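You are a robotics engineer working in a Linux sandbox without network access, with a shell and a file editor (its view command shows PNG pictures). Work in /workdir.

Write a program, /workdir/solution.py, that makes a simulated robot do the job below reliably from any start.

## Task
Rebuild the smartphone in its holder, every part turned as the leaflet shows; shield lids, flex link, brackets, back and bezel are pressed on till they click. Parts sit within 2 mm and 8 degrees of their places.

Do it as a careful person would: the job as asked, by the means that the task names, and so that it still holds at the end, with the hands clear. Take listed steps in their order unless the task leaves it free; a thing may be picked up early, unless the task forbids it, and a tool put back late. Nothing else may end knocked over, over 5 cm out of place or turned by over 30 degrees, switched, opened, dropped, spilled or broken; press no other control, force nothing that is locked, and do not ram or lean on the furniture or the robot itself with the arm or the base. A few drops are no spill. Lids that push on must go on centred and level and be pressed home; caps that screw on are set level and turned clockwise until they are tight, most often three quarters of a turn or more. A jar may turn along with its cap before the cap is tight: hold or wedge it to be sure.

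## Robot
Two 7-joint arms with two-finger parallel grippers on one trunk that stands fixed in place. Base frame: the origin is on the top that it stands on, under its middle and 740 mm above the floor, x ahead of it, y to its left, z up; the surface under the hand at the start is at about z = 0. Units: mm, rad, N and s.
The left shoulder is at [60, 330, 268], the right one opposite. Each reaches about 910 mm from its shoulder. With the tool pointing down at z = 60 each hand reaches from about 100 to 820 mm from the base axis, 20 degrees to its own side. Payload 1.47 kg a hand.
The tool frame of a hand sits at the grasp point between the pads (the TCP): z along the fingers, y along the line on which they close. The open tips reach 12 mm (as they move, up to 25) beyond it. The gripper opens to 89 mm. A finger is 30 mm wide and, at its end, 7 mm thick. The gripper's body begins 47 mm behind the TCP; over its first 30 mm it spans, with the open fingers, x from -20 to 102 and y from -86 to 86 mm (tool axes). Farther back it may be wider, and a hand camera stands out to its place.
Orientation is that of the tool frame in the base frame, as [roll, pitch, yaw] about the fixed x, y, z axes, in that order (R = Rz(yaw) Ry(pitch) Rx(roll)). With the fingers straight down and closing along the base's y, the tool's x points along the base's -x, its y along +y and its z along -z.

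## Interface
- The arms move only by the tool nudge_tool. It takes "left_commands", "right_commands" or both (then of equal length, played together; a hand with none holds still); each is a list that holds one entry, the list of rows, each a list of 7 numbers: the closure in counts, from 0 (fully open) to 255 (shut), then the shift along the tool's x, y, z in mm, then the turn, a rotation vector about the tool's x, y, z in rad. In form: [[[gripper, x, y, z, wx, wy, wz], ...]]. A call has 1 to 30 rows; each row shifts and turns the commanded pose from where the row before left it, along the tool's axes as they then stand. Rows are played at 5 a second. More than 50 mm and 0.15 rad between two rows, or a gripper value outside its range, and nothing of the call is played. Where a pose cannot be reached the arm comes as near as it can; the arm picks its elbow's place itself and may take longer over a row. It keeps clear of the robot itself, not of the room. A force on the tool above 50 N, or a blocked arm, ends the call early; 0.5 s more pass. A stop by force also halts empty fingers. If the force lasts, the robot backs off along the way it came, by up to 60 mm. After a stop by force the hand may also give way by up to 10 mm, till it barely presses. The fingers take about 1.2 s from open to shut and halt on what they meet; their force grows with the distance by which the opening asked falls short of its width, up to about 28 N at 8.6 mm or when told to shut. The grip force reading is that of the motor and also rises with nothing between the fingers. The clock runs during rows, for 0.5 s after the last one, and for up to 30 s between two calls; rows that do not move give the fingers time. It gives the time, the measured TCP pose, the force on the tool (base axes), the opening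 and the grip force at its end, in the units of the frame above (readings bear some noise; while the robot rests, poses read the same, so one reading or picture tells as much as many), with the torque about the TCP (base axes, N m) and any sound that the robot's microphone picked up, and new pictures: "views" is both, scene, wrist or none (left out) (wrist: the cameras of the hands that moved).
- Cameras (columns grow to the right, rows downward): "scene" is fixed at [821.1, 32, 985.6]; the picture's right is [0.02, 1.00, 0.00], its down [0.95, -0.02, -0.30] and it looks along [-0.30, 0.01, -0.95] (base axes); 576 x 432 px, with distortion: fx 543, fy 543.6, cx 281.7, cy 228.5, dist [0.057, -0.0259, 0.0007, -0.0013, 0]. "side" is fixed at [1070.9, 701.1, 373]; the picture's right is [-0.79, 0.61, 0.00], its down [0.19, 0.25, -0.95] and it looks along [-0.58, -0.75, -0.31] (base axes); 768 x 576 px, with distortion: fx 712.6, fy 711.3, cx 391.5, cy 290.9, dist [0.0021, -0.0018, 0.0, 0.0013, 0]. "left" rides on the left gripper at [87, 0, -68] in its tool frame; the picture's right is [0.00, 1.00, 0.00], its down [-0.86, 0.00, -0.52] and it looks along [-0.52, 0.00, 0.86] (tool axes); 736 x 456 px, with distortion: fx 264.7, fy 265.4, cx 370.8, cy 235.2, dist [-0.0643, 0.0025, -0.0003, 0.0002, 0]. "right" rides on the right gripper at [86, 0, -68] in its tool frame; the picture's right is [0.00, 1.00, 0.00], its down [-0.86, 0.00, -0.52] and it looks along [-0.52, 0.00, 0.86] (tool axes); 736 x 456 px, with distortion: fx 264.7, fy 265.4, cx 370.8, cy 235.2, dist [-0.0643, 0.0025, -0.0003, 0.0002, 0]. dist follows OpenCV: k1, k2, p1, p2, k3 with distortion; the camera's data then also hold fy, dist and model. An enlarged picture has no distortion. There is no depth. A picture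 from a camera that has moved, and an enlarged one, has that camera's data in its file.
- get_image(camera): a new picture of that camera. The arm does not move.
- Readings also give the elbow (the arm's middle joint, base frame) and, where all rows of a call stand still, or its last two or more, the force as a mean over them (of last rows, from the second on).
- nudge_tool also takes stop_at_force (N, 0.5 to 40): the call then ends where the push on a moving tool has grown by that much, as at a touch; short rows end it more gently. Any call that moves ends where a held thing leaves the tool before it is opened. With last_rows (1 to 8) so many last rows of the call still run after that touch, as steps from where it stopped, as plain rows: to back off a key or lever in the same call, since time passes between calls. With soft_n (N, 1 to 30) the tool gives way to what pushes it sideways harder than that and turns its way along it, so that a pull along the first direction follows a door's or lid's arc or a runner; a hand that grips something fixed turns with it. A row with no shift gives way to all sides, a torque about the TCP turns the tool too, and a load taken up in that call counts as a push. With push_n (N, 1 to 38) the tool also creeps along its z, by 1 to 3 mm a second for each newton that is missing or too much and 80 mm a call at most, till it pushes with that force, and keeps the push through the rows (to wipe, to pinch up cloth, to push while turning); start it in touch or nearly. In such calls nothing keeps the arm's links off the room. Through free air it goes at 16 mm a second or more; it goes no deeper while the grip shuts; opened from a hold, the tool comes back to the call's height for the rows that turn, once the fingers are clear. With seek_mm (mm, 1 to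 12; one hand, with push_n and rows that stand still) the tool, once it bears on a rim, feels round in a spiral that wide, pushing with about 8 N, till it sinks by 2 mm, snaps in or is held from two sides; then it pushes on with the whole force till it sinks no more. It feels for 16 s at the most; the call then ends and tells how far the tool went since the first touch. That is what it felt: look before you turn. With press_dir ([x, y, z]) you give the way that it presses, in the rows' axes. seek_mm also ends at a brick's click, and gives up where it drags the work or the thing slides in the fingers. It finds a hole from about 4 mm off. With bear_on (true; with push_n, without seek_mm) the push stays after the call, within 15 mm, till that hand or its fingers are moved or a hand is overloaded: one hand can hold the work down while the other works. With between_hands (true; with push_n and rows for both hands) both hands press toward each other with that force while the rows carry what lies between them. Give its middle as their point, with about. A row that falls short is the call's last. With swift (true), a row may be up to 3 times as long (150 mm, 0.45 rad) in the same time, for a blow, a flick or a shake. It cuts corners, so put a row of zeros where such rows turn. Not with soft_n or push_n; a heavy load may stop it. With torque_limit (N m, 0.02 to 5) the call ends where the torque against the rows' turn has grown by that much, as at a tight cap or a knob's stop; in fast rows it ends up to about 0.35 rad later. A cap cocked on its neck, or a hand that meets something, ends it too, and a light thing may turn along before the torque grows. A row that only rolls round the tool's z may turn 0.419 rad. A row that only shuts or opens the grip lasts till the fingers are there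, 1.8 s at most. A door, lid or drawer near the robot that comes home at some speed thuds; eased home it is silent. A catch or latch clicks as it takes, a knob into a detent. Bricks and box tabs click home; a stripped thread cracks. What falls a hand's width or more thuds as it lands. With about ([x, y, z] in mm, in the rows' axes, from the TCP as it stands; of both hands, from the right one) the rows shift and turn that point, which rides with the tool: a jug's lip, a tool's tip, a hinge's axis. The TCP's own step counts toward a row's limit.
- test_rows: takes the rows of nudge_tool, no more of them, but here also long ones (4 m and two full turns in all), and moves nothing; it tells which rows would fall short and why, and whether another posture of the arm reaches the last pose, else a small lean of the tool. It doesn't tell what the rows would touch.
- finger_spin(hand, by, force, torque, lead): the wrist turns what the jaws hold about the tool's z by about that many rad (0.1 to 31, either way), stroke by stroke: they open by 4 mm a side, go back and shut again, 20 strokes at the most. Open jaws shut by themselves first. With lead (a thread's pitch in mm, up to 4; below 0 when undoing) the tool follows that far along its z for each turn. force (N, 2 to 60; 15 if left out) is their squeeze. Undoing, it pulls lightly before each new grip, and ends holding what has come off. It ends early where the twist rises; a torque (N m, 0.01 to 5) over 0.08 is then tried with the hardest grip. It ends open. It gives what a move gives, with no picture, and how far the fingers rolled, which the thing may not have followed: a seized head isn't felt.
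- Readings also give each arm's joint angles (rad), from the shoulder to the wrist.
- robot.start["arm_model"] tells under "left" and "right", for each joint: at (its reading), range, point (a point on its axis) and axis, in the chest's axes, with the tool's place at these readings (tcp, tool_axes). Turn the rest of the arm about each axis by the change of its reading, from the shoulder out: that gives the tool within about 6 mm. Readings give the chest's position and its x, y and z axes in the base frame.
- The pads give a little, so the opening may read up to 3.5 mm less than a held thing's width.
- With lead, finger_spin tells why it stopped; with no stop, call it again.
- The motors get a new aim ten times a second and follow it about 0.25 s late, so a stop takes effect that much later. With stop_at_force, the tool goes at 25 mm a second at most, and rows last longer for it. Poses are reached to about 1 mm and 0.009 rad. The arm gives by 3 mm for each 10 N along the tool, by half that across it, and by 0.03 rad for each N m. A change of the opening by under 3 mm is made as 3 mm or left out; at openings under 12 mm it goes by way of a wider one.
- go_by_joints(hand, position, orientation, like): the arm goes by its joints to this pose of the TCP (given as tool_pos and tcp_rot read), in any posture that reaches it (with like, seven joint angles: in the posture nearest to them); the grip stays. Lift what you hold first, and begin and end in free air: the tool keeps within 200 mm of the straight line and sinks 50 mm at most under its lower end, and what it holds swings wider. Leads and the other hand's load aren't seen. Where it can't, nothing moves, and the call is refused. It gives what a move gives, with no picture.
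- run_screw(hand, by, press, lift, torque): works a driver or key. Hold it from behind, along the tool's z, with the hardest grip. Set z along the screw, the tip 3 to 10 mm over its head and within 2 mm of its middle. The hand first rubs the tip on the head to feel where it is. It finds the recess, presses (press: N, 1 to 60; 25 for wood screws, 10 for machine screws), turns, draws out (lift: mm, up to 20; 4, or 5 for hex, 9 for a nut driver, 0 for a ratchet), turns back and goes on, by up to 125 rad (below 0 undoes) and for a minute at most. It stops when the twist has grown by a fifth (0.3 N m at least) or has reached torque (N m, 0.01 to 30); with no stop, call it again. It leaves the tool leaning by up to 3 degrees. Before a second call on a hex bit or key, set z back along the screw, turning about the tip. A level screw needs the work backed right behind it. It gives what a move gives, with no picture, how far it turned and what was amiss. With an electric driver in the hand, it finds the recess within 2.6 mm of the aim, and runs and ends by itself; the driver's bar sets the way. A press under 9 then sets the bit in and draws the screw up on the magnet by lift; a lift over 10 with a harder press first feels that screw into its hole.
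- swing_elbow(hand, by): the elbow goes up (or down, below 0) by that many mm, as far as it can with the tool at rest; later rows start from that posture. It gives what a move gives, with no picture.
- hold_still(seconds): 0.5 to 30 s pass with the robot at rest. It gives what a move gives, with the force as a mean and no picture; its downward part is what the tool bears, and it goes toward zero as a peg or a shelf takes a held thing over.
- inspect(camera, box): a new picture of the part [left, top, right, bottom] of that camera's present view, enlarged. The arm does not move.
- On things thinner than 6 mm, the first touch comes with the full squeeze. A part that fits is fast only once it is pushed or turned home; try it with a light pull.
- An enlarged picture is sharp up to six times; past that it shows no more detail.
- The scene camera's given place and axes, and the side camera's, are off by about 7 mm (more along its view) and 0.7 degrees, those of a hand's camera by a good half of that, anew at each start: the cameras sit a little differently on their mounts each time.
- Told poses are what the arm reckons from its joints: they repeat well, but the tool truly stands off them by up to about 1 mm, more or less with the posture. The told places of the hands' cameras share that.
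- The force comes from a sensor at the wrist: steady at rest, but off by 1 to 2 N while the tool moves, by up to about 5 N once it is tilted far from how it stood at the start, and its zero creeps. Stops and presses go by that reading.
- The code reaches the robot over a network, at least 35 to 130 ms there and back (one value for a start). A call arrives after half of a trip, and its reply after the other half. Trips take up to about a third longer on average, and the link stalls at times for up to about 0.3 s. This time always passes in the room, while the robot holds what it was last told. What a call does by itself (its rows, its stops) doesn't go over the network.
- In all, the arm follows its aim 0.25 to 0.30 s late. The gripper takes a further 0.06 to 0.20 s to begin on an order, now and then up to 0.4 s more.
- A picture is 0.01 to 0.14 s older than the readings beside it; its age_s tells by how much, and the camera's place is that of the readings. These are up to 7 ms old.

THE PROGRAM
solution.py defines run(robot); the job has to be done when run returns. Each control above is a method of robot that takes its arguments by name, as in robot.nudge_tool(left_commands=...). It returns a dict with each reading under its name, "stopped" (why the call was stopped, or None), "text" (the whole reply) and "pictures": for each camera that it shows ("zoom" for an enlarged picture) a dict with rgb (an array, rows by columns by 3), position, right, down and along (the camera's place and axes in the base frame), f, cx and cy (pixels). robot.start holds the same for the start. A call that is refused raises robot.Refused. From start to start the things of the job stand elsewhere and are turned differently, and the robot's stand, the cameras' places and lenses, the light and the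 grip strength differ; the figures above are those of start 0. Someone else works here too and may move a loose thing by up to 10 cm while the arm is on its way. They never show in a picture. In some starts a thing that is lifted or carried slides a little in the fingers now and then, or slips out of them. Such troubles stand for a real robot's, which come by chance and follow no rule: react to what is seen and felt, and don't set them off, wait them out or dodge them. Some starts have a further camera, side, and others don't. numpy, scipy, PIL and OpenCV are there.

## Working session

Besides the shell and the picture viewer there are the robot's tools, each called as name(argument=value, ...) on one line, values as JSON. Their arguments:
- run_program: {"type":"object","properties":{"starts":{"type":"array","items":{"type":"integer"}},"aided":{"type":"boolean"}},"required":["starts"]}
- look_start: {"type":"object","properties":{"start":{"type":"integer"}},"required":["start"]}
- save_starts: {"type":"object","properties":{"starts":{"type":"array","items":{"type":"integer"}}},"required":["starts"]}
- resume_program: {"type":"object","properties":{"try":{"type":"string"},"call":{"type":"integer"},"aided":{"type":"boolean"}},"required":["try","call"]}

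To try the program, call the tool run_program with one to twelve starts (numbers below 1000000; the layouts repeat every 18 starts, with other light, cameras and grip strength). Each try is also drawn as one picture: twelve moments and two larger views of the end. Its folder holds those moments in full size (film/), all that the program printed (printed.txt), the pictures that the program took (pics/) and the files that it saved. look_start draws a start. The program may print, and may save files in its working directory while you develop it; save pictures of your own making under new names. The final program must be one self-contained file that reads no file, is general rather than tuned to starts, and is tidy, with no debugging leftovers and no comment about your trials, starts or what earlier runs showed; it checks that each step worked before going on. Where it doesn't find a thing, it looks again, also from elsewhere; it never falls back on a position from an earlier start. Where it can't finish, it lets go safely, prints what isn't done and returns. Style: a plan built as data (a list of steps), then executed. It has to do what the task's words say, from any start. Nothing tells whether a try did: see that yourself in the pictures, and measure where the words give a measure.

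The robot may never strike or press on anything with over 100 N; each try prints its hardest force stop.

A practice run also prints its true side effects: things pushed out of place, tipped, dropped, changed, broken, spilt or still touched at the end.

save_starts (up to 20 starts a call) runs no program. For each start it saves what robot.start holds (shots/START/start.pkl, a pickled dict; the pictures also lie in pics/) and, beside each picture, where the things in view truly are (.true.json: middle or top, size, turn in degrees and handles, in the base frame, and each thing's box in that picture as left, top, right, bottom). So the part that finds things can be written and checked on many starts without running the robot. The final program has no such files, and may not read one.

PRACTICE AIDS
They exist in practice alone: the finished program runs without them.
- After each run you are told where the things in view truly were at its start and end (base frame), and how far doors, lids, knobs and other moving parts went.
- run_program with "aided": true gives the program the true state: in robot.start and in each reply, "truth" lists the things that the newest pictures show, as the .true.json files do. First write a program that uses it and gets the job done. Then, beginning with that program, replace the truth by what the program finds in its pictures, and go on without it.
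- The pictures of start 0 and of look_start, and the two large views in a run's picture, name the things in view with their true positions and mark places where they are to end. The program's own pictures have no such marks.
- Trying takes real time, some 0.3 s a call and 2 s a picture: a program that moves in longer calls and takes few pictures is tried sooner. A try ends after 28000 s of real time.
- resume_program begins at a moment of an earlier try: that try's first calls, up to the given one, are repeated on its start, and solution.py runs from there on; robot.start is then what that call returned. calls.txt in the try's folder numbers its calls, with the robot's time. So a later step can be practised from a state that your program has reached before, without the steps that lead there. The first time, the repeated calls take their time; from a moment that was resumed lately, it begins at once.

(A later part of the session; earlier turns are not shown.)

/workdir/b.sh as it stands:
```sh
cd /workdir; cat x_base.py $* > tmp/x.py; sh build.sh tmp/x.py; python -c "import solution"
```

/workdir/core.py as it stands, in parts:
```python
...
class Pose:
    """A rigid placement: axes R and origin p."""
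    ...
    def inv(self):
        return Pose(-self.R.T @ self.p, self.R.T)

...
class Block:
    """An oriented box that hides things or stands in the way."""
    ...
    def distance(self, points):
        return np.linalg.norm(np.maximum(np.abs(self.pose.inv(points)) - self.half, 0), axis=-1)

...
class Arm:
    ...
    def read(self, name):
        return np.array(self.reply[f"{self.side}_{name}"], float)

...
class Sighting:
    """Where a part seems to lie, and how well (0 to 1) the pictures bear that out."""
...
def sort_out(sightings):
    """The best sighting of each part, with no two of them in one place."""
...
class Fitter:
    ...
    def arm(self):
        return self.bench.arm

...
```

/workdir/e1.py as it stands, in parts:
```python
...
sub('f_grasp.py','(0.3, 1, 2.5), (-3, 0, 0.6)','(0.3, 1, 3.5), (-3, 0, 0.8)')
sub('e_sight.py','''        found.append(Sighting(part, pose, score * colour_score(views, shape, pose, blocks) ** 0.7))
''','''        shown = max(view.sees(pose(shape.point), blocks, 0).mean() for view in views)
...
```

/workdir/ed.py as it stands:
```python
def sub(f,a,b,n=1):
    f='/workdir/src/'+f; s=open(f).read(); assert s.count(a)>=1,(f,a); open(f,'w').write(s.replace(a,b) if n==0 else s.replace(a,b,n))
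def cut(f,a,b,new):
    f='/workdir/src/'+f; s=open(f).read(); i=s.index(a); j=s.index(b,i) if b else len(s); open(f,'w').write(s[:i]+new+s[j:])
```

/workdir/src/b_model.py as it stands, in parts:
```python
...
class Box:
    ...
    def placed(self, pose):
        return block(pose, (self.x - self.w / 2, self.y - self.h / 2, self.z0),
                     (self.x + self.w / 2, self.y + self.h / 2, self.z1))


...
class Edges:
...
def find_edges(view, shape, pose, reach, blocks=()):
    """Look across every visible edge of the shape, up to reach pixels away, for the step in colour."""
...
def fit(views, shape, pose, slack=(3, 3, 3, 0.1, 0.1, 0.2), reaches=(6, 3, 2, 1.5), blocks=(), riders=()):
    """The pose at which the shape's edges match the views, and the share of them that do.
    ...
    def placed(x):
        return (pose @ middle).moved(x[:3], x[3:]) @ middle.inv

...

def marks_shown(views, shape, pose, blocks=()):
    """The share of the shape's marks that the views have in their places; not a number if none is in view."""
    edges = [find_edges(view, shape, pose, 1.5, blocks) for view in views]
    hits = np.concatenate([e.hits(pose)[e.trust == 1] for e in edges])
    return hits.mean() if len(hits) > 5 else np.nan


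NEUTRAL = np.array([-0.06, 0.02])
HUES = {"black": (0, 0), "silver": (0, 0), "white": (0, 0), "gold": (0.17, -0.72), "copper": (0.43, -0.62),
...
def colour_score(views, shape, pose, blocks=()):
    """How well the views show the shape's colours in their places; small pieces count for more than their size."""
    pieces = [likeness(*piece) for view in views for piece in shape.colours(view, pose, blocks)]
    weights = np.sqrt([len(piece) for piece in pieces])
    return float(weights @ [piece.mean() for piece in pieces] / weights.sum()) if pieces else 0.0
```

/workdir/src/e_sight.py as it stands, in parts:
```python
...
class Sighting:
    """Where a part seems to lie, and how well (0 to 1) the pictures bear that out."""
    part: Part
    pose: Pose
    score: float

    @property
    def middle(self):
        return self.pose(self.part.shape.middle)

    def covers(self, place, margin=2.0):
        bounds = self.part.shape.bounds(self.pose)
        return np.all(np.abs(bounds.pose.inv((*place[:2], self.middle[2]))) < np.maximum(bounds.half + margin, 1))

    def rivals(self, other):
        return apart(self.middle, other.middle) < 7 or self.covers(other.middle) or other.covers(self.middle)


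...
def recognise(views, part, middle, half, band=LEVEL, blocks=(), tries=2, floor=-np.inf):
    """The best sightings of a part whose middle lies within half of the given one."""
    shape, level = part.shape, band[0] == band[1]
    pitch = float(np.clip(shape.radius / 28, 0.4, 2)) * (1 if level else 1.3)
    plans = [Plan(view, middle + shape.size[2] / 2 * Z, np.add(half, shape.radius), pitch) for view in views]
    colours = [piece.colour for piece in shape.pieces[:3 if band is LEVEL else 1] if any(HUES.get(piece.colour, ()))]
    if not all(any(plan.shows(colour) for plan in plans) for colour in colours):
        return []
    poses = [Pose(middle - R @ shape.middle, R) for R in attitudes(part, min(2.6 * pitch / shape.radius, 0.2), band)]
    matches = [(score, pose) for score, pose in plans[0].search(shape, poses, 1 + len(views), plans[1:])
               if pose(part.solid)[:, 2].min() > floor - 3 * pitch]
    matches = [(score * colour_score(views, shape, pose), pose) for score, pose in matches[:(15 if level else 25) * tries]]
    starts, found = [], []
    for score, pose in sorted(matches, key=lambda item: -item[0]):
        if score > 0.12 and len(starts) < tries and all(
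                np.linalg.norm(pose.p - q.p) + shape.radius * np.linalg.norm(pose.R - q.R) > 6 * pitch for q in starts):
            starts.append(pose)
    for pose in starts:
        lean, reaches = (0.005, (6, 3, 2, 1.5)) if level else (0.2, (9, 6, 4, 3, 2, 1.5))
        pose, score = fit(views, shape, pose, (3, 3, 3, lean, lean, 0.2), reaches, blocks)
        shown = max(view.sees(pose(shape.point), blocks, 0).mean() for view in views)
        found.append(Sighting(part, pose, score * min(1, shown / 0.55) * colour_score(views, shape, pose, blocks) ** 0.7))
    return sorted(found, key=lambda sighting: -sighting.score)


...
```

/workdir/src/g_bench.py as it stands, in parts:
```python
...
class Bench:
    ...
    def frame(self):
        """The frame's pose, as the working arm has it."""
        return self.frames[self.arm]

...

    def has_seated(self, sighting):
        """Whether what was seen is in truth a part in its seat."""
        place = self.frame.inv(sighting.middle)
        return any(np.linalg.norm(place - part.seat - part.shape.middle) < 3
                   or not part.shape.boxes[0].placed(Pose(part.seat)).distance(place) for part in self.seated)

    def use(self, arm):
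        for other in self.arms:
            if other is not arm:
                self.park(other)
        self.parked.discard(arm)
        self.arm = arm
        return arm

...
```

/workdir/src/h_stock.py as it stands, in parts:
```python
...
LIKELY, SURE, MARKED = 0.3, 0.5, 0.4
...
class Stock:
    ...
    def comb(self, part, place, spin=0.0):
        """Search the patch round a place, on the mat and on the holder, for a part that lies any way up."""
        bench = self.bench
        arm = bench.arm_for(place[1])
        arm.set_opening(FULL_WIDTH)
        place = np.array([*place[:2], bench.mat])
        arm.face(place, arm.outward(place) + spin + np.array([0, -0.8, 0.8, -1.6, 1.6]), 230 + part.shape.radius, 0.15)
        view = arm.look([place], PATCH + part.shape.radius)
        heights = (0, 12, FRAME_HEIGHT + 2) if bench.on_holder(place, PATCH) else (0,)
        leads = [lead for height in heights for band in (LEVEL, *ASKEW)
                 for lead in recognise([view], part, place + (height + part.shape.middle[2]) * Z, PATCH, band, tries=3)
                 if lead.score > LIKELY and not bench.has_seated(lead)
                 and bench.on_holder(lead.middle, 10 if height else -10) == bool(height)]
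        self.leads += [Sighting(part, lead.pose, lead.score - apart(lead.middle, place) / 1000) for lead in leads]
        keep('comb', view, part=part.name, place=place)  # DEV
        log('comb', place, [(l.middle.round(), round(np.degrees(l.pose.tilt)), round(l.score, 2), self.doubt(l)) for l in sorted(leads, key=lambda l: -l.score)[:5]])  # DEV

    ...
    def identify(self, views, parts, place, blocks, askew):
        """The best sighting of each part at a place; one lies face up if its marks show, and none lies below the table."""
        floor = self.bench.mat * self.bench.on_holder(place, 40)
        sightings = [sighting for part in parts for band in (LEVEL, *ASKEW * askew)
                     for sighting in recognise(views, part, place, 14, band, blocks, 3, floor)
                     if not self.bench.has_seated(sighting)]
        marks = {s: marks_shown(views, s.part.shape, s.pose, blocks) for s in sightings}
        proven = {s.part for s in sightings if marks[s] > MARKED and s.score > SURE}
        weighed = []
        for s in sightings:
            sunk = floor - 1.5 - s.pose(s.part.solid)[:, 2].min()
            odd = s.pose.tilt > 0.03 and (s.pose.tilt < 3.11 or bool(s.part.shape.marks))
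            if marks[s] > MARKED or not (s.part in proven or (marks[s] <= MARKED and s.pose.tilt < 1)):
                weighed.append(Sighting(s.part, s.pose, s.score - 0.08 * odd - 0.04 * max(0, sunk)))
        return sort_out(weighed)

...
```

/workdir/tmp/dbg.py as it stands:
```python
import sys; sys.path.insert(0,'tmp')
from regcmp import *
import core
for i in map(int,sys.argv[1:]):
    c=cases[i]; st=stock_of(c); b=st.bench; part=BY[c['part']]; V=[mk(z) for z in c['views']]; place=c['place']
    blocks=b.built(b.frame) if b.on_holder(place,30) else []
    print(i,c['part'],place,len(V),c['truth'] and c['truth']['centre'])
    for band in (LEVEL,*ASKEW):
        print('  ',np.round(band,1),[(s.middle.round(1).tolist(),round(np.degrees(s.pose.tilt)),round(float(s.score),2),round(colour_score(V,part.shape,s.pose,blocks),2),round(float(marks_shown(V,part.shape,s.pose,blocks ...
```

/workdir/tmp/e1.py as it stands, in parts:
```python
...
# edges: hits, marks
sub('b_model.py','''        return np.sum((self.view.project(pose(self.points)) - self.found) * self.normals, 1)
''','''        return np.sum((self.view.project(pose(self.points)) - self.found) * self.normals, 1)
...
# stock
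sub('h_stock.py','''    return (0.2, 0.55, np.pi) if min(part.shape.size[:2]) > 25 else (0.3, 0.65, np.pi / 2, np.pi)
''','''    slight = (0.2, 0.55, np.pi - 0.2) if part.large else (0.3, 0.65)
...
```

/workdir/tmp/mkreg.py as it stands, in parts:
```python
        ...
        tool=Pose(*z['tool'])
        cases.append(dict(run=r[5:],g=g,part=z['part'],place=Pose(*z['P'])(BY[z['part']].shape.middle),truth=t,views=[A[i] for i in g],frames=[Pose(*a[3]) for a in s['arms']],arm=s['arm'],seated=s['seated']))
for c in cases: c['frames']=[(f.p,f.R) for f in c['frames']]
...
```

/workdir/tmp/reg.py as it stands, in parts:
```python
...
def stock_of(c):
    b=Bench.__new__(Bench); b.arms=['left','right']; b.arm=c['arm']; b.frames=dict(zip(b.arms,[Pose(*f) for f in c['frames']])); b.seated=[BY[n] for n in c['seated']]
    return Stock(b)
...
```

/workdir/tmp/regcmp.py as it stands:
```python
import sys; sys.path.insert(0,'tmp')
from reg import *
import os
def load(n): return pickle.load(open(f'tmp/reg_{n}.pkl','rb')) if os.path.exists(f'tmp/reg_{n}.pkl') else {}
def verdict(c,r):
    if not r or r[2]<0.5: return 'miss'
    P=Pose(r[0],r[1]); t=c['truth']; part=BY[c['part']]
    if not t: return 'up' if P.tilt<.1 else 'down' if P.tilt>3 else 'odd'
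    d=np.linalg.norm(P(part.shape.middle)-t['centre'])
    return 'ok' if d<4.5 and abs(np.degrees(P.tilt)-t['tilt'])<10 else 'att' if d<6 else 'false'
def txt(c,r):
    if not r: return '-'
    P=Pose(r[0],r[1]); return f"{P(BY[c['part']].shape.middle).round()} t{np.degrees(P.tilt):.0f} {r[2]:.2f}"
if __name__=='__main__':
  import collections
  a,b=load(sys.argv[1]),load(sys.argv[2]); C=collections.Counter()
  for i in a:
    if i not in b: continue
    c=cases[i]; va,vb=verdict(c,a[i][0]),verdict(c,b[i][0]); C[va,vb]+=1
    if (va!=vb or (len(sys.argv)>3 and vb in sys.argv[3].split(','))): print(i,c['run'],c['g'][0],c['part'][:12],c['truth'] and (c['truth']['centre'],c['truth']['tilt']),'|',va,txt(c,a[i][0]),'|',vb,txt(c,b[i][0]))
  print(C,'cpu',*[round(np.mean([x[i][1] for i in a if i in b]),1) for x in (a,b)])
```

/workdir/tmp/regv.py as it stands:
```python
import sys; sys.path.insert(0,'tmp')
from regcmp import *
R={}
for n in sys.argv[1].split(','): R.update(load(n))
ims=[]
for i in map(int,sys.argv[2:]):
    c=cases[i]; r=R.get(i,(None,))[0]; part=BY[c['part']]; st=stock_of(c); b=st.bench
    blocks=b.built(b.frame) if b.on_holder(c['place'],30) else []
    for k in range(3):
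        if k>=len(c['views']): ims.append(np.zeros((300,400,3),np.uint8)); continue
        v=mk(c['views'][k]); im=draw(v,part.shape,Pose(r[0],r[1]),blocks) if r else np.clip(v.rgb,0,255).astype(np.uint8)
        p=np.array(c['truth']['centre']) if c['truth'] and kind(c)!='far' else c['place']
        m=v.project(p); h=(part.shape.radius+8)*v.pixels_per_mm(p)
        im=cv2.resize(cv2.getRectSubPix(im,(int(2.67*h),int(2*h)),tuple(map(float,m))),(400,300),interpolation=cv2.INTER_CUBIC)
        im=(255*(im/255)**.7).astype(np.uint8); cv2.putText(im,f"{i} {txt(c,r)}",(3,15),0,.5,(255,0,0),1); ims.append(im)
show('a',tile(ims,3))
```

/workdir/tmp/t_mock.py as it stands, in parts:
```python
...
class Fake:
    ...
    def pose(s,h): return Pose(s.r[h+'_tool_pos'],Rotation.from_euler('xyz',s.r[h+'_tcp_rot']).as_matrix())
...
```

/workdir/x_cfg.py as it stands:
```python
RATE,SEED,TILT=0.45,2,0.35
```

View /workdir/tmp/a.png

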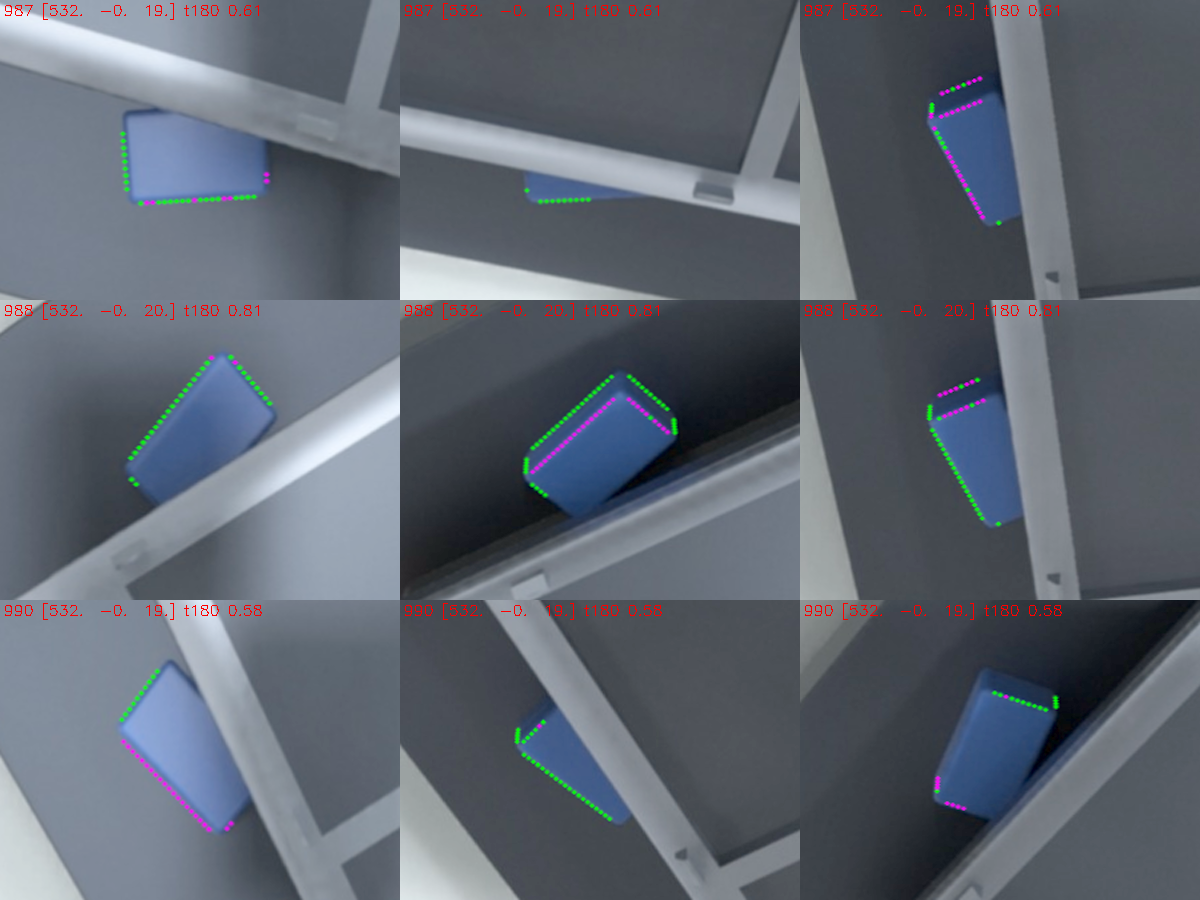

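```bash
cd /workdir && cat > tmp/e.py <<'E'
from ed import *
cut('h_stock.py','        proven = {s.part for s in sightings','        return sort_out(weighed)','''        proven = [s for s in sightings if marks[s] > MARKED and s.score > SURE]
        weighed = []
        for s in sightings:
            blank = marks[s] <= MARKED and s.pose.tilt < 1
            outdone = any(p.part is s.part and (p.pose.tilt < 1 or p.score > s.score - 0.15) for p in proven)
            sunk = floor - 1.5 - s.pose(s.part.solid)[:, 2].min()
            odd = s.pose.tilt > 0.03 and (s.pose.tilt < 3.11 or bool(s.part.shape.marks))
            if s in proven or not (blank or outdone):
                weighed.append(Sighting(s.part, s.pose, s.score - 0.08 * odd - 0.04 * max(0, sunk)))
''')
E
PYTHONPATH=$PYTHONPATH:. python tmp/e.py; sh b.sh x_cfg.py x_flip.py; export PYTHONPATH=$PYTHONPATH:. OMP_NUM_THREADS=1 OPENBLAS_NUM_THREADS=1; python tmp/reg.py n3_j odd 1 headphone; python tmp/regcmp.py n1_odd n3_j miss,att,false; while pgrep -f reg.py >/dev/null; do sleep 5; done; python tmp/regcmp.py old_none n2_none; cat tmp/t_mock.py | head -40
```

```text
895 040_start7 136 headphone ja ([688.0, 182.0, 3.0], 180) | att [688. 182.   5.] t137 0.59 | ok [688. 182.   4.] t176 0.59
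987 040_start8 287 headphone ja ([532.0, -1.0, 19.0], 180) | ok [532.  -0.  19.] t180 0.61 | miss [533.  -0.  20.] t158 0.49
Counter({('ok', 'ok'): 9, ('att', 'ok'): 1, ('ok', 'miss'): 1}) cpu 5.3 5.4
Still running in the background as job /tmp/bash_jobs.1000/7ff780023af2 (pid 5140).
```

```bash
kill -- -$(cat /tmp/bash_jobs.1000/7ff780023af2/pid); cd /workdir; ps aux | grep "tmp/re[g].py" | head; export PYTHONPATH=$PYTHONPATH:. OMP_NUM_THREADS=1; python tmp/regcmp.py old_none n2_none; head -50 tmp/t_mock2.py
```

```text
60 039_start14 283 bezel None | down [595. 380.  15.] t179 0.69 | up [595. 380.  14.] t0 0.78
171 039_start3 314 bezel None | down [546. 344.  15.] t179 0.67 | up [546. 344.  15.] t1 0.74
244 040_start0 370 black bracke None | up [628.  13.  33.] t0 0.72 | down [628.  13.  38.] t180 0.73
245 040_start0 381 black bracke None | up [631.  12.  35.] t0 0.82 | down [631.  12.  37.] t179 0.77
255 040_start0 437 black bracke None | up [ 473. -299.    7.] t0 0.84 | down [ 473. -299.    7.] t180 0.83
256 040_start0 447 black bracke None | up [626.  13.  33.] t0 0.63 | down [626.  13.  38.] t180 0.67
261 040_start0 474 silver brack None | up [484. 116.   3.] t0 0.73 | down [484. 117.   8.] t179 0.93
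262 040_start0 480 silver brack None | up [537. 123.   3.] t0 0.77 | down [536. 123.   7.] t180 0.94
263 040_start0 484 silver brack None | up [537. 123.   5.] t0 0.75 | down [536. 123.   7.] t180 0.88
264 040_start0 490 silver brack None | miss [562. 161.   7.] t174 0.42 | up [560. 159.   3.] t0 0.50
268 040_start0 503 silver brack None | miss [562. 161.   7.] t169 0.46 | up [560. 159.   3.] t0 0.52
269 040_start0 514 silver brack None | miss [561. 160.   7.] t169 0.47 | up [561. 160.   3.] t0 0.53
279 040_start0 551 silver brack None | miss [561. 160.   7.] t175 0.42 | odd [560. 160.   4.] t142 0.51
280 040_start0 554 silver brack None | miss [559. 159.  11.] t0 0.45 | up [561. 160.   3.] t0 0.51
281 040_start0 557 silver brack None | miss [562. 162.  11.] t0 0.46 | odd [560. 161.   4.] t146 0.51
285 040_start0 575 silver brack None | miss [561. 160.   7.] t169 0.47 | up [561. 160.   3.] t0 0.50
287 040_start0 587 silver brack None | miss [ 269. -141.   10.] t82 0.42 | odd [ 269. -135.    9.] t76 0.63
524 040_start12 302 silver brack None | miss [ 257. -157.    7.] t167 0.36 | odd [ 258. -166.    8.] t71 0.56
527 040_start12 311 silver brack None | miss [227. -81.  10.] t0 0.26 | odd [ 256. -104.    7.] t70 0.52
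564 040_start13 327 bezel None | down [595. 331.  14.] t179 0.65 | up [595. 331.  14.] t0 0.76
592 040_start15 280 bezel None | down [595. 430.  15.] t179 0.66 | up [595. 430.  15.] t0 0.70
735 040_start2 297 bezel None | down [595. 430.  14.] t179 0.74 | up [595. 430.  14.] t0 0.80
923 040_start7 357 silver brack None | miss [461. 148.  28.] t161 0.35 | odd [461. 144.  22.] t30 0.67
935 040_start7 419 bezel None | miss [594. 415.  14.] t21 0.44 | odd [594. 416.  14.] t28 0.69
936 040_start7 428 bezel None | miss [594. 416.  14.] t20 0.45 | odd [594. 416.  14.] t28 0.61
Counter({('up', 'up'): 63, ('miss', 'miss'): 48, ('down', 'down'): 25, ('miss', 'odd'): 8, ('up', 'down'): 7, ('odd', 'odd'): 5, ('down', 'up'): 5, ('miss', 'up'): 5}) cpu 1.5 6.5
src=open('tmp/t_mock.py').read().split('for part,R,place')[0]
exec(src)
import sys
for run,name,k in [] and [('039_start0','front camera',3),('039_start13','wide camera',3),('039_start16','charging board',3),('039_start5','front camera',3),('039_start7','charging board',3),('039_start4','charging board',3),('039_start4','antenna',4),('039_start17','vibration unit',3),('039_start3','flex link',3)]:
    SN=pickle.load(open(f'runs/{run}/snaps.pkl','rb')); idx=[i for i,n in enumerate(SN) if n['part']==name]
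    r,b,s=setup(idx[min(k-1,len(idx)-1)]); part=by[name]; f=Fitter(b,s,part); t=time.process_time()
    si=max((l for l in s.leads if l.part is part),key=lambda l:l.score); pose=si.pose
    b.arm.face(pose.p,[np.pi],200,0); v=b.arm.look([pose.p],80)
    print('=====',run,part.name,round(np.degrees(pose.tilt)),fmt(b.frame.inv@pose))
    try: c=f.choose(si,v)
    except Setback as e: print(e); continue
    if isinstance(c,Grasp): print('   gap',round(c.gap,1),'spare',round(c.spare,1),'tool in frame',fmt(b.frame.inv@pose@c.tool))
    print('  cpu',round(time.process_time()-t,1))
SN=pickle.load(open('runs/037_start37/snaps.pkl','rb'))
for part,gap,yaw in ((BACK,0,0),(BACK,4,.05),(BACK,8,0),(FLEX,0,0),(BATTERY,0,0),(MAIN_BOARD,0,np.pi/2),(BLACK_BRACKET,0,np.pi/2),(BEZEL,0,.5)):
    r,b,s=setup(len(SN)-2); f=Fitter(b,s,part); t=time.process_time()
    pose=flat(0,0,-26,yaw); pose=b.frame@pose.moved((55+gap-pose(part.solid)[:,0].min())*X)
    print('=====',part.name,gap,yaw); b.arm.face(pose.p,[np.pi],200,0); v=b.arm.look([pose.p],80)
    try: c=f.choose(Sighting(part,pose,.9),v)
    except Setback as e: print(e); continue
```

```bash
cd /workdir; pkill -f "tmp/re[g].py"; export PYTHONPATH=$PYTHONPATH:. OMP_NUM_THREADS=1; python tmp/regv.py n2_none 255 264 287 524; python tmp/dbg.py 255 264; cat tmp/t_mock.py | head -60
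```

```text
255 black bracket [ 473.32 -298.98    7.9 ] 2 None
   [0 0] [([473.3, -299.1, 7.2], 0, 0.82, 0.87, nan), ([472.2, -299.3, 3.2], 0, 0.75, 0.82, nan), ([474.9, -299.0, 6.4], 0, 0.72, 0.74, nan)]
   [0. 1.] [([473.3, -299.2, 7.9], 3, 0.71, 0.87, nan), ([472.7, -299.3, 10.5], 8, 0.63, 0.86, nan), ([472.3, -299.4, 14.0], 15, 0.61, 0.9, nan)]
   [1.  2.2] [([473.6, -301.0, 4.0], 113, 0.34, 0.75, nan), ([471.5, -294.4, 8.9], 88, 0.19, 0.36, nan), ([472.1, -303.0, 6.9], 68, 0.09, 0.52, nan)]
   [2.2 3.1] [([472.9, -299.2, 10.3], 173, 0.76, 0.85, nan), ([473.3, -299.1, 8.9], 175, 0.75, 0.79, nan), ([471.8, -299.5, 15.3], 163, 0.64, 0.84, nan)]
   [3.1 3.1] [([473.3, -299.1, 7.1], 180, 0.83, 0.86, nan), ([474.2, -299.0, 6.0], 180, 0.64, 0.78, nan), ([475.3, -299.0, 10.9], 180, 0.58, 0.75, nan)]
264 silver bracket [561.99 159.     5.91] 3 None
   [0 0] [([560.0, 159.0, 2.5], 0, 0.5, 0.91, nan), ([562.3, 160.3, 2.6], 0, 0.4, 0.91, nan), ([563.9, 162.6, 5.4], 0, 0.28, 0.92, nan)]
   [0. 1.] [([562.0, 158.9, 8.7], 37, 0.53, 0.94, nan), ([561.7, 158.8, 4.9], 29, 0.43, 0.94, nan), ([561.3, 161.0, 7.9], 21, 0.37, 0.93, nan)]
   [1.  2.2] [([561.6, 158.4, 5.2], 126, 0.37, 0.95, nan), ([560.7, 164.5, -0.3], 67, 0.35, 0.95, nan), ([562.9, 163.5, 3.8], 70, 0.23, 0.93, nan)]
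   [2.2 3.1] [([560.2, 160.2, 3.7], 141, 0.57, 0.94, nan), ([562.0, 159.1, 8.0], 154, 0.54, 0.93, nan), ([561.5, 158.4, 7.5], 144, 0.47, 0.94, nan)]
   [3.1 3.1] [([560.3, 159.2, 6.9], 180, 0.48, 0.93, nan), ([560.4, 158.5, 7.7], 180, 0.38, 0.92, nan), ([566.7, 158.0, 14.0], 180, 0.27, 0.94, nan)]
import pickle,time,numpy as np, solution as S
from solution import *
S.say=lambda *a,**k: print(*a,**k)
st=pickle.load(open('shots/1/start.pkl','rb'))
class Refused(Exception): pass
class Fake:
    Refused=Refused
    def __init__(s): s.start=st; s.r=dict(st); s.r.update(stopped=None,text=''); s.ch={h:Chain(st,h) for h in('left','right')}; s.hold=None
    def pose(s,h): return Pose(s.r[h+'_tool_pos'],Rotation.from_euler('xyz',s.r[h+'_tcp_rot']).as_matrix())
    def setp(s,h,p): s.r=dict(s.r); s.r[h+'_tool_pos']=p.p; s.r[h+'_tcp_rot']=Rotation.from_matrix(p.R).as_euler('xyz')
    def nudge_tool(s,**k):
        h='left' if 'left_commands' in k else 'right'; p=s.pose(h)
        for r in k[h+'_commands'][0]:
            assert np.linalg.norm(r[1:4])<=50 and np.linalg.norm(r[4:])<=.15 and 0<=r[0]<=255,r
            p=p@Pose(r[1:4],turn(r[4:]))
        s.setp(h,p); w=88.8*(1-r[0]/255)
        s.r[h+'_width']=max(w,s.hold or 0); s.r[h+'_grip_force']=16*(s.hold is not None and w<s.hold)
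        return s.r
    def go_by_joints(s,hand,position,orientation,like):
        s.setp(hand,Pose(position,Rotation.from_euler('xyz',orientation).as_matrix())); s.r[hand+'_joint angles']=like; return s.r
    def inspect(s,camera,box): return dict(pictures=dict(zoom=dict(rgb=np.full((456,736,3),150,np.uint8),f=265*736/(box[2]-box[0]),cx=368,cy=228)))
SN=pickle.load(open('runs/037_start37/snaps.pkl','rb'))
by={p.name:p for p in PARTS}
def setup(k):
    N=SN[k]; r=Fake(); b=Bench(r); s=Stock(b)
    for a,(cam,zoom,tip,fr) in zip(b.arms,N['arms']):
        a.camera,a.zoom,a.tip_error=Pose(*cam),zoom,tip; b.frames[a]=Pose(*fr); a.leaflet=Block(Pose(*N['leaf'][0]),np.array(N['leaf'][1]))
    b.seated=[by[n] for n in N['seated']]
    s.leads=[Sighting(by[n],Pose(*p),sc) for n,p,sc in N['leads']]; s.bare=[(np.array(p),x) for p,x in N['bare']]
    return r,b,s
for part,R,place in [(FLEX,turn(np.pi*X),(480,200)),(MAIN_CAMERA,turn(np.pi*X),(480,200)),(EARPIECE,turn(np.pi/2*X),(520,-200)),(BEZEL,turn(np.pi*X),(480,200)),(BACK,turn(np.pi*X),(480,250)),(BATTERY,turn(np.pi*X),(480,250)),(MAIN_BOARD,turn(np.pi*X),(480,250)),(SILVER_BRACKET,turn(np.pi/2*X),(480,250)),(SILVER_BRACKET,turn(np.pi*X),(480,250)),(BACK,np.eye(3),None),(SMALL_LID,np.eye(3),None)]:
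    r,b,s=setup(3); f=Fitter(b,s,part); t=time.process_time()
    if place: pose=Pose((*place,0),R); pose=pose.moved((b.mat-part.shape.bounds(pose).corners()[:,2].min())*Z)
    else: pose=b.frame@Pose((55+part.shape.size[0]/2+1,0,-26))
    si=Sighting(part,pose,.9); b.arm.face(pose.p,[np.pi],200,0); v=b.arm.look([pose.p],80)
    print('=====',part.name,round(np.degrees(pose.tilt)))
    c=f.choose(si,v); print('  cpu',round(time.process_time()-t,1))
    if isinstance(c,Grasp):
        b.arm.travel(pose@c.tool); f.held=c.tool.inv; r.hold=c.width; b.arm.grip(c.width-2)
        try: f.set_aside(c.tips)
        except Setback as e: print('SETBACK',e)
    else: f.shove(si,*c)
    print('  cpu',round(time.process_time()-t,1))
```

View /workdir/tmp/a.png

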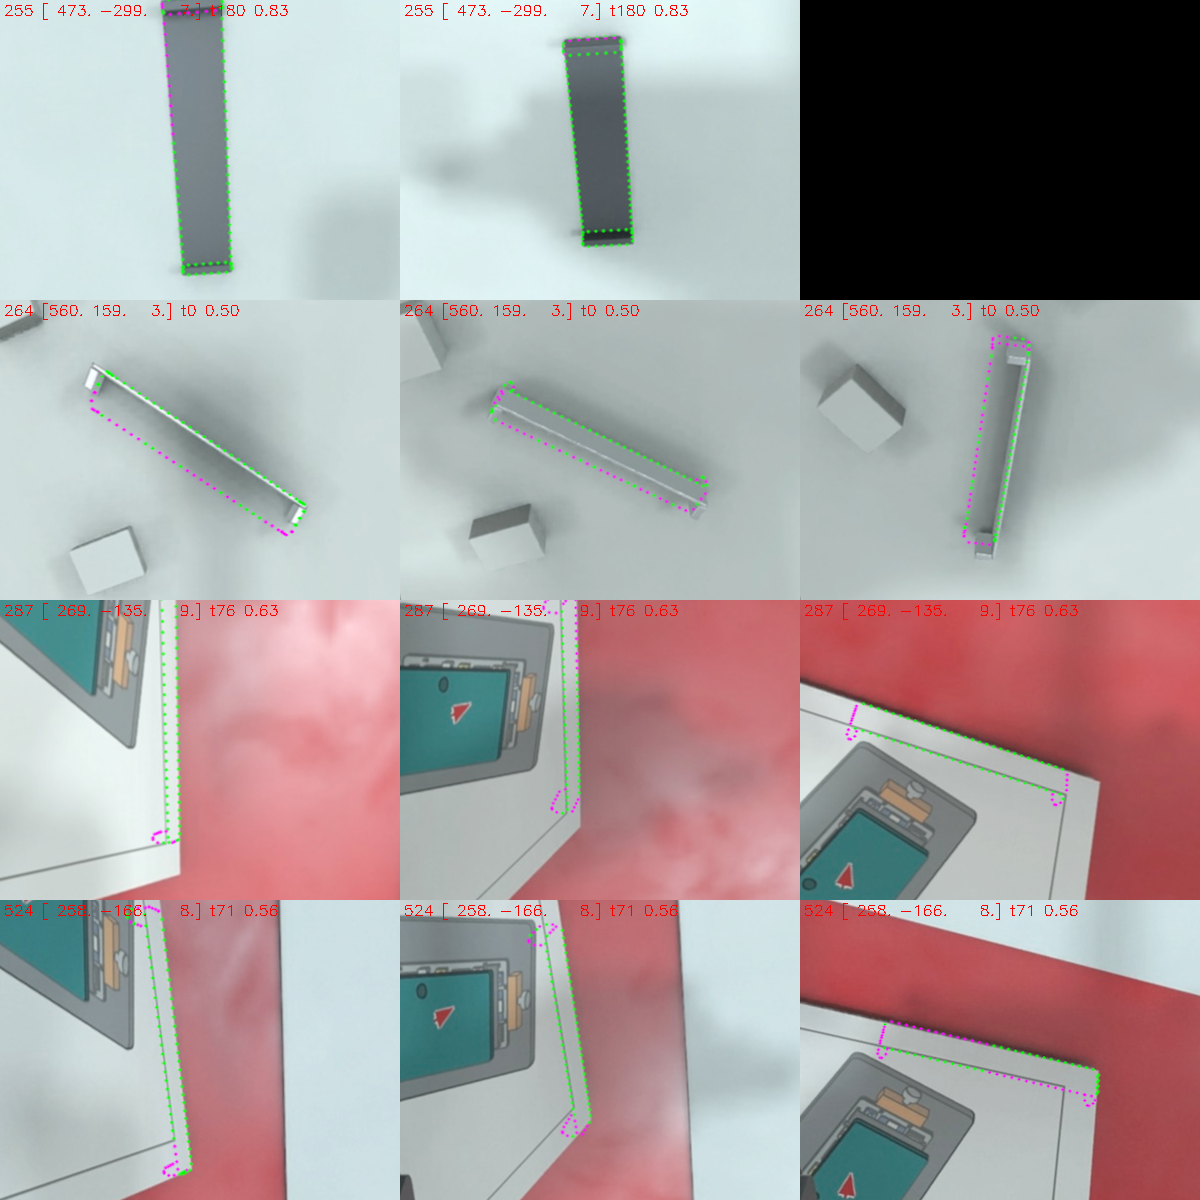

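```bash
cd /workdir && cat > tmp/e.py <<'E'
from ed import *
cut('b_model.py','def marks_shown(','NEUTRAL =','''def edges_shown(views, shape, pose, blocks=()):
    """The shares of the shape's edges, and of its marks alone (not a number if hidden), that the views bear out.

    Edges that run in a rare direction count for more, or any straight line would pass for a long part.
    """
    edges = [find_edges(view, shape, pose, 1.5, blocks) for view in views]
    hits, marks = np.concatenate([e.hits(pose) for e in edges]), np.concatenate([e.trust == 1 for e in edges])
    rarity = np.concatenate([np.sum((e.normals @ e.normals.T) ** 8, 1) ** -0.4 for e in edges])
    return hits @ rarity / max(rarity.sum(), 1), hits[marks].mean() if marks.sum() > 5 else np.nan


''')
sub('e_sight.py','''        pose, score = fit(views, shape, pose, (3, 3, 3, lean, lean, 0.2), reaches, blocks)
''','''        pose, _ = fit(views, shape, pose, (3, 3, 3, lean, lean, 0.2), reaches, blocks)
        score, marks = edges_shown(views, shape, pose, blocks)
''')
sub('e_sight.py','''        found.append(Sighting(part, pose, score * min(1, shown / 0.55) * colour_score(views, shape, pose, blocks) ** 0.7))''','''        score *= min(1, shown / 0.55) * colour_score(views, shape, pose, blocks) ** 0.7
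        found.append(Sighting(part, pose, score, marks))''')
sub('e_sight.py','''    score: float

    @property
    def middle''','''    score: float
    marks: float = np.nan

    @property
    def middle''')
sub('e_sight.py','pitch = float(np.clip(shape.radius / 28, 0.4, 2)) * (1 if level else 1.3)','breadth = np.sqrt(shape.size[0] * shape.size[1]) / 36 if views[1:] else shape.radius / 28\n    pitch = float(np.clip(breadth, 0.4, 2)) * (1 if level else 1.3)')
sub('h_stock.py','''        marks = {s: marks_shown(views, s.part.shape, s.pose, blocks) for s in sightings}
''','')
sub('h_stock.py','marks[s]','s.marks',0)
sub('h_stock.py','has_seated','mistaken',0)
cut('g_bench.py','    def has_seated(self','    def use(self','''    def mistaken(self, sighting):
        """Whether what was seen is in truth the leaflet or a part in its seat."""
        place = self.frame.inv(sighting.middle)
        return self.arm.leaflet.distance(sighting.middle) < 2 or any(
            np.linalg.norm(place - part.seat - part.shape.middle) < 3
            or not part.shape.boxes[0].placed(Pose(part.seat)).distance(place) for part in self.seated)

''')
E
PYTHONPATH=$PYTHONPATH:. python tmp/e.py; sh b.sh x_cfg.py x_flip.py; export PYTHONPATH=$PYTHONPATH:. OMP_NUM_THREADS=1 OPENBLAS_NUM_THREADS=1
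sed -i "s/arm=s\['arm'\],/arm=s['arm'],leaf=s['leaf'],/" tmp/mkreg.py; python tmp/mkreg.py
python - <<'E'
s=open('tmp/reg.py').read()
s=s.replace("b.arms=['left','right']; b.arm=c['arm'];","b.arms=[type('A',(),dict(leaflet=Block(Pose(*c['leaf'][0]),np.array(c['leaf'][1]))))() for _ in 'lr']; b.arm=b.arms[c['arm']=='right'];")
open('tmp/reg.py','w').write(s)
s=open('tmp/dbg.py').read().replace("marks_shown(V,part.shape,s.pose,blocks)","s.marks"); open('tmp/dbg.py','w').write(s)
E
time python tmp/dbg.py 255 264 287 524 169 922
```

```text
Counter({(3, 'far'): 328, (2, 'flat'): 287, (3, 'none'): 168, (3, 'odd'): 134, (3, 'flat'): 121, (2, 'none'): 54, (2, 'odd'): 1})
255 black bracket [ 473.32 -298.98    7.9 ] 2 None
   [0 0] [([473.3, -299.1, 7.2], 0, 0.85, 0.87, nan), ([473.3, -299.1, 7.2], 0, 0.83, 0.87, nan), ([472.0, -299.3, 3.9], 0, 0.69, 0.87, nan)]
   [0. 1.] [([473.5, -299.1, 5.7], 10, 0.72, 0.87, nan), ([473.3, -299.2, 7.8], 3, 0.71, 0.87, nan), ([472.3, -299.4, 13.2], 14, 0.59, 0.89, nan)]
   [1.  2.2] [([473.3, -301.3, 6.1], 69, 0.38, 0.77, nan), ([473.4, -297.8, 3.9], 120, 0.35, 0.78, nan), ([473.4, -300.6, 8.8], 62, 0.33, 0.75, nan)]
   [2.2 3.1] [([473.3, -299.1, 9.3], 176, 0.79, 0.84, nan), ([472.8, -299.2, 10.0], 170, 0.7, 0.86, nan), ([471.7, -299.5, 15.5], 163, 0.61, 0.83, nan)]
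   [3.1 3.1] [([473.3, -299.1, 7.1], 180, 0.81, 0.86, nan), ([473.9, -299.1, 8.0], 180, 0.74, 0.81, nan), ([472.8, -299.1, 5.3], 180, 0.67, 0.85, nan)]
264 silver bracket [561.99 159.     5.91] 3 None
   [0 0] [([560.0, 159.0, 2.5], 0, 0.49, 0.91, nan), ([562.8, 160.6, 3.7], 0, 0.42, 0.91, nan), ([562.0, 161.1, 1.8], 0, 0.4, 0.92, nan)]
   [0. 1.] [([562.7, 159.2, 7.4], 43, 0.51, 0.94, nan), ([561.6, 158.4, 7.4], 42, 0.5, 0.94, nan), ([560.0, 159.9, 4.1], 26, 0.49, 0.93, nan)]
   [1.  2.2] [([561.9, 158.6, 8.4], 89, 0.85, 0.97, nan), ([565.5, 155.9, 8.3], 90, 0.6, 0.96, nan), ([562.0, 158.6, 17.3], 89, 0.47, 0.96, nan)]
   [2.2 3.1] [([560.9, 161.2, 3.0], 141, 0.49, 0.94, nan), ([561.3, 158.5, 7.9], 154, 0.47, 0.93, nan), ([560.0, 160.9, 10.9], 139, 0.45, 0.95, nan)]
   [3.1 3.1] [([560.3, 159.3, 6.9], 180, 0.47, 0.93, nan), ([561.5, 159.8, 7.3], 180, 0.44, 0.92, nan), ([560.7, 159.0, 5.2], 180, 0.38, 0.92, nan)]
287 silver bracket [ 277.7  -143.02   16.42] 3 None
   [0 0] [([268.6, -134.3, 17.4], 0, 0.44, 0.96, nan), ([267.1, -134.2, 16.8], 0, 0.29, 0.96, nan), ([265.7, -142.6, 12.3], 0, 0.25, 0.96, nan)]
   [0. 1.] [([267.3, -136.3, 3.3], 45, 0.44, 0.97, nan), ([267.1, -143.2, 3.2], 19, 0.35, 0.97, nan), ([267.5, -133.1, 3.9], 30, 0.34, 0.98, nan)]
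   [1.  2.2] [([268.5, -135.3, 8.6], 74, 0.59, 0.97, nan), ([268.5, -135.8, 8.7], 74, 0.58, 0.97, nan), ([268.9, -143.1, 10.0], 83, 0.43, 0.97, nan)]
   [2.2 3.1] [([268.9, -131.4, 5.8], 167, 0.41, 0.97, nan), ([267.6, -136.3, 7.1], 160, 0.39, 0.86, nan), ([268.7, -132.0, 16.8], 147, 0.33, 0.92, nan)]
   [3.1 3.1] [([267.8, -142.2, 8.5], 180, 0.39, 0.95, nan), ([267.8, -142.2, 8.5], 180, 0.39, 0.95, nan), ([268.1, -135.9, 6.3], 180, 0.37, 0.85, nan)]
524 silver bracket [ 267.61 -165.77   16.29] 3 None
   [0 0] [([257.6, -156.1, 16.6], 0, 0.38, 0.98, nan), ([255.3, -156.6, 12.5], 0, 0.34, 0.97, nan), ([256.7, -156.7, 13.6], 0, 0.32, 0.98, nan)]
   [0. 1.] [([256.4, -157.9, 2.8], 47, 0.49, 0.98, nan), ([256.4, -158.1, 3.2], 27, 0.41, 0.98, nan), ([256.7, -165.4, 2.6], 17, 0.38, 0.98, nan)]
   [1.  2.2] [([257.6, -165.7, 7.8], 71, 0.58, 0.98, nan), ([257.5, -156.9, 7.8], 71, 0.53, 0.98, nan), ([257.6, -164.5, 7.8], 71, 0.52, 0.98, nan)]
   [2.2 3.1] [([257.8, -153.4, 4.9], 159, 0.45, 0.99, nan), ([256.6, -157.8, 6.5], 162, 0.42, 0.91, nan), ([257.5, -165.8, 4.8], 169, 0.41, 0.8, nan)]
   [3.1 3.1] [([257.2, -157.6, 7.9], 180, 0.38, 0.98, nan), ([257.3, -165.0, 7.9], 180, 0.38, 0.97, nan), ([257.1, -158.2, 5.8], 180, 0.35, 0.87, nan)]
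169 silver bracket [417.17 153.55  15.88] 2 None
   [0 0] [([417.1, 153.2, 16.0], 0, 0.79, 0.94, nan), ([417.1, 153.2, 16.0], 0, 0.79, 0.94, nan), ([417.0, 152.6, 2.6], 0, 0.21, 0.85, nan)]
   [0. 1.] [([416.9, 153.2, 16.2], 5, 0.79, 0.94, nan), ([417.3, 152.4, 11.7], 11, 0.41, 0.9, nan), ([419.2, 152.9, 4.6], 36, 0.41, 0.85, nan)]
   [1.  2.2] [([418.6, 151.8, 11.9], 92, 0.48, 0.87, nan), ([419.8, 151.9, 14.1], 92, 0.41, 0.87, nan), ([419.5, 154.6, 13.5], 92, 0.35, 0.88, nan)]
   [2.2 3.1] [([417.3, 153.1, 20.6], 174, 0.59, 0.95, nan), ([416.7, 154.2, 8.3], 144, 0.41, 0.86, nan), ([417.3, 152.3, 10.7], 166, 0.3, 0.86, nan)]
   [3.1 3.1] [([417.1, 153.0, 20.3], 180, 0.59, 0.95, nan), ([417.1, 153.0, 20.3], 180, 0.59, 0.95, nan), ([417.5, 152.5, 4.2], 180, 0.35, 0.85, nan)]
922 silver bracket [464.94 239.63  15.57] 2 None
   [0 0] [([465.2, 240.0, 16.6], 0, 0.87, 0.97, nan), ([465.2, 240.0, 16.6], 0, 0.87, 0.97, nan), ([465.6, 241.0, 1.3], 0, 0.33, 0.87, nan)]
   [0. 1.] [([464.9, 240.0, 16.5], 8, 0.85, 0.96, nan), ([465.0, 240.0, 16.4], 6, 0.84, 0.96, nan), ([467.0, 238.0, 4.8], 30, 0.48, 0.84, nan)]
   [1.  2.2] [([468.0, 239.9, 14.1], 90, 0.5, 0.87, nan), ([472.5, 238.6, 14.4], 89, 0.44, 0.82, nan), ([458.5, 239.1, -2.7], 87, 0.35, 0.88, nan)]
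   [2.2 3.1] [([465.5, 239.8, 20.8], 172, 0.63, 0.97, nan), ([465.4, 239.8, 20.8], 174, 0.63, 0.97, nan), ([464.8, 239.4, 8.6], 150, 0.43, 0.84, nan)]
   [3.1 3.1] [([465.2, 239.9, 20.6], 180, 0.64, 0.97, nan), ([465.2, 239.8, 20.6], 180, 0.64, 0.97, nan), ([465.6, 239.5, 5.6], 180, 0.34, 0.86, nan)]
real	1m3.587s
user	1m2.869s
sys	0m0.132s
```

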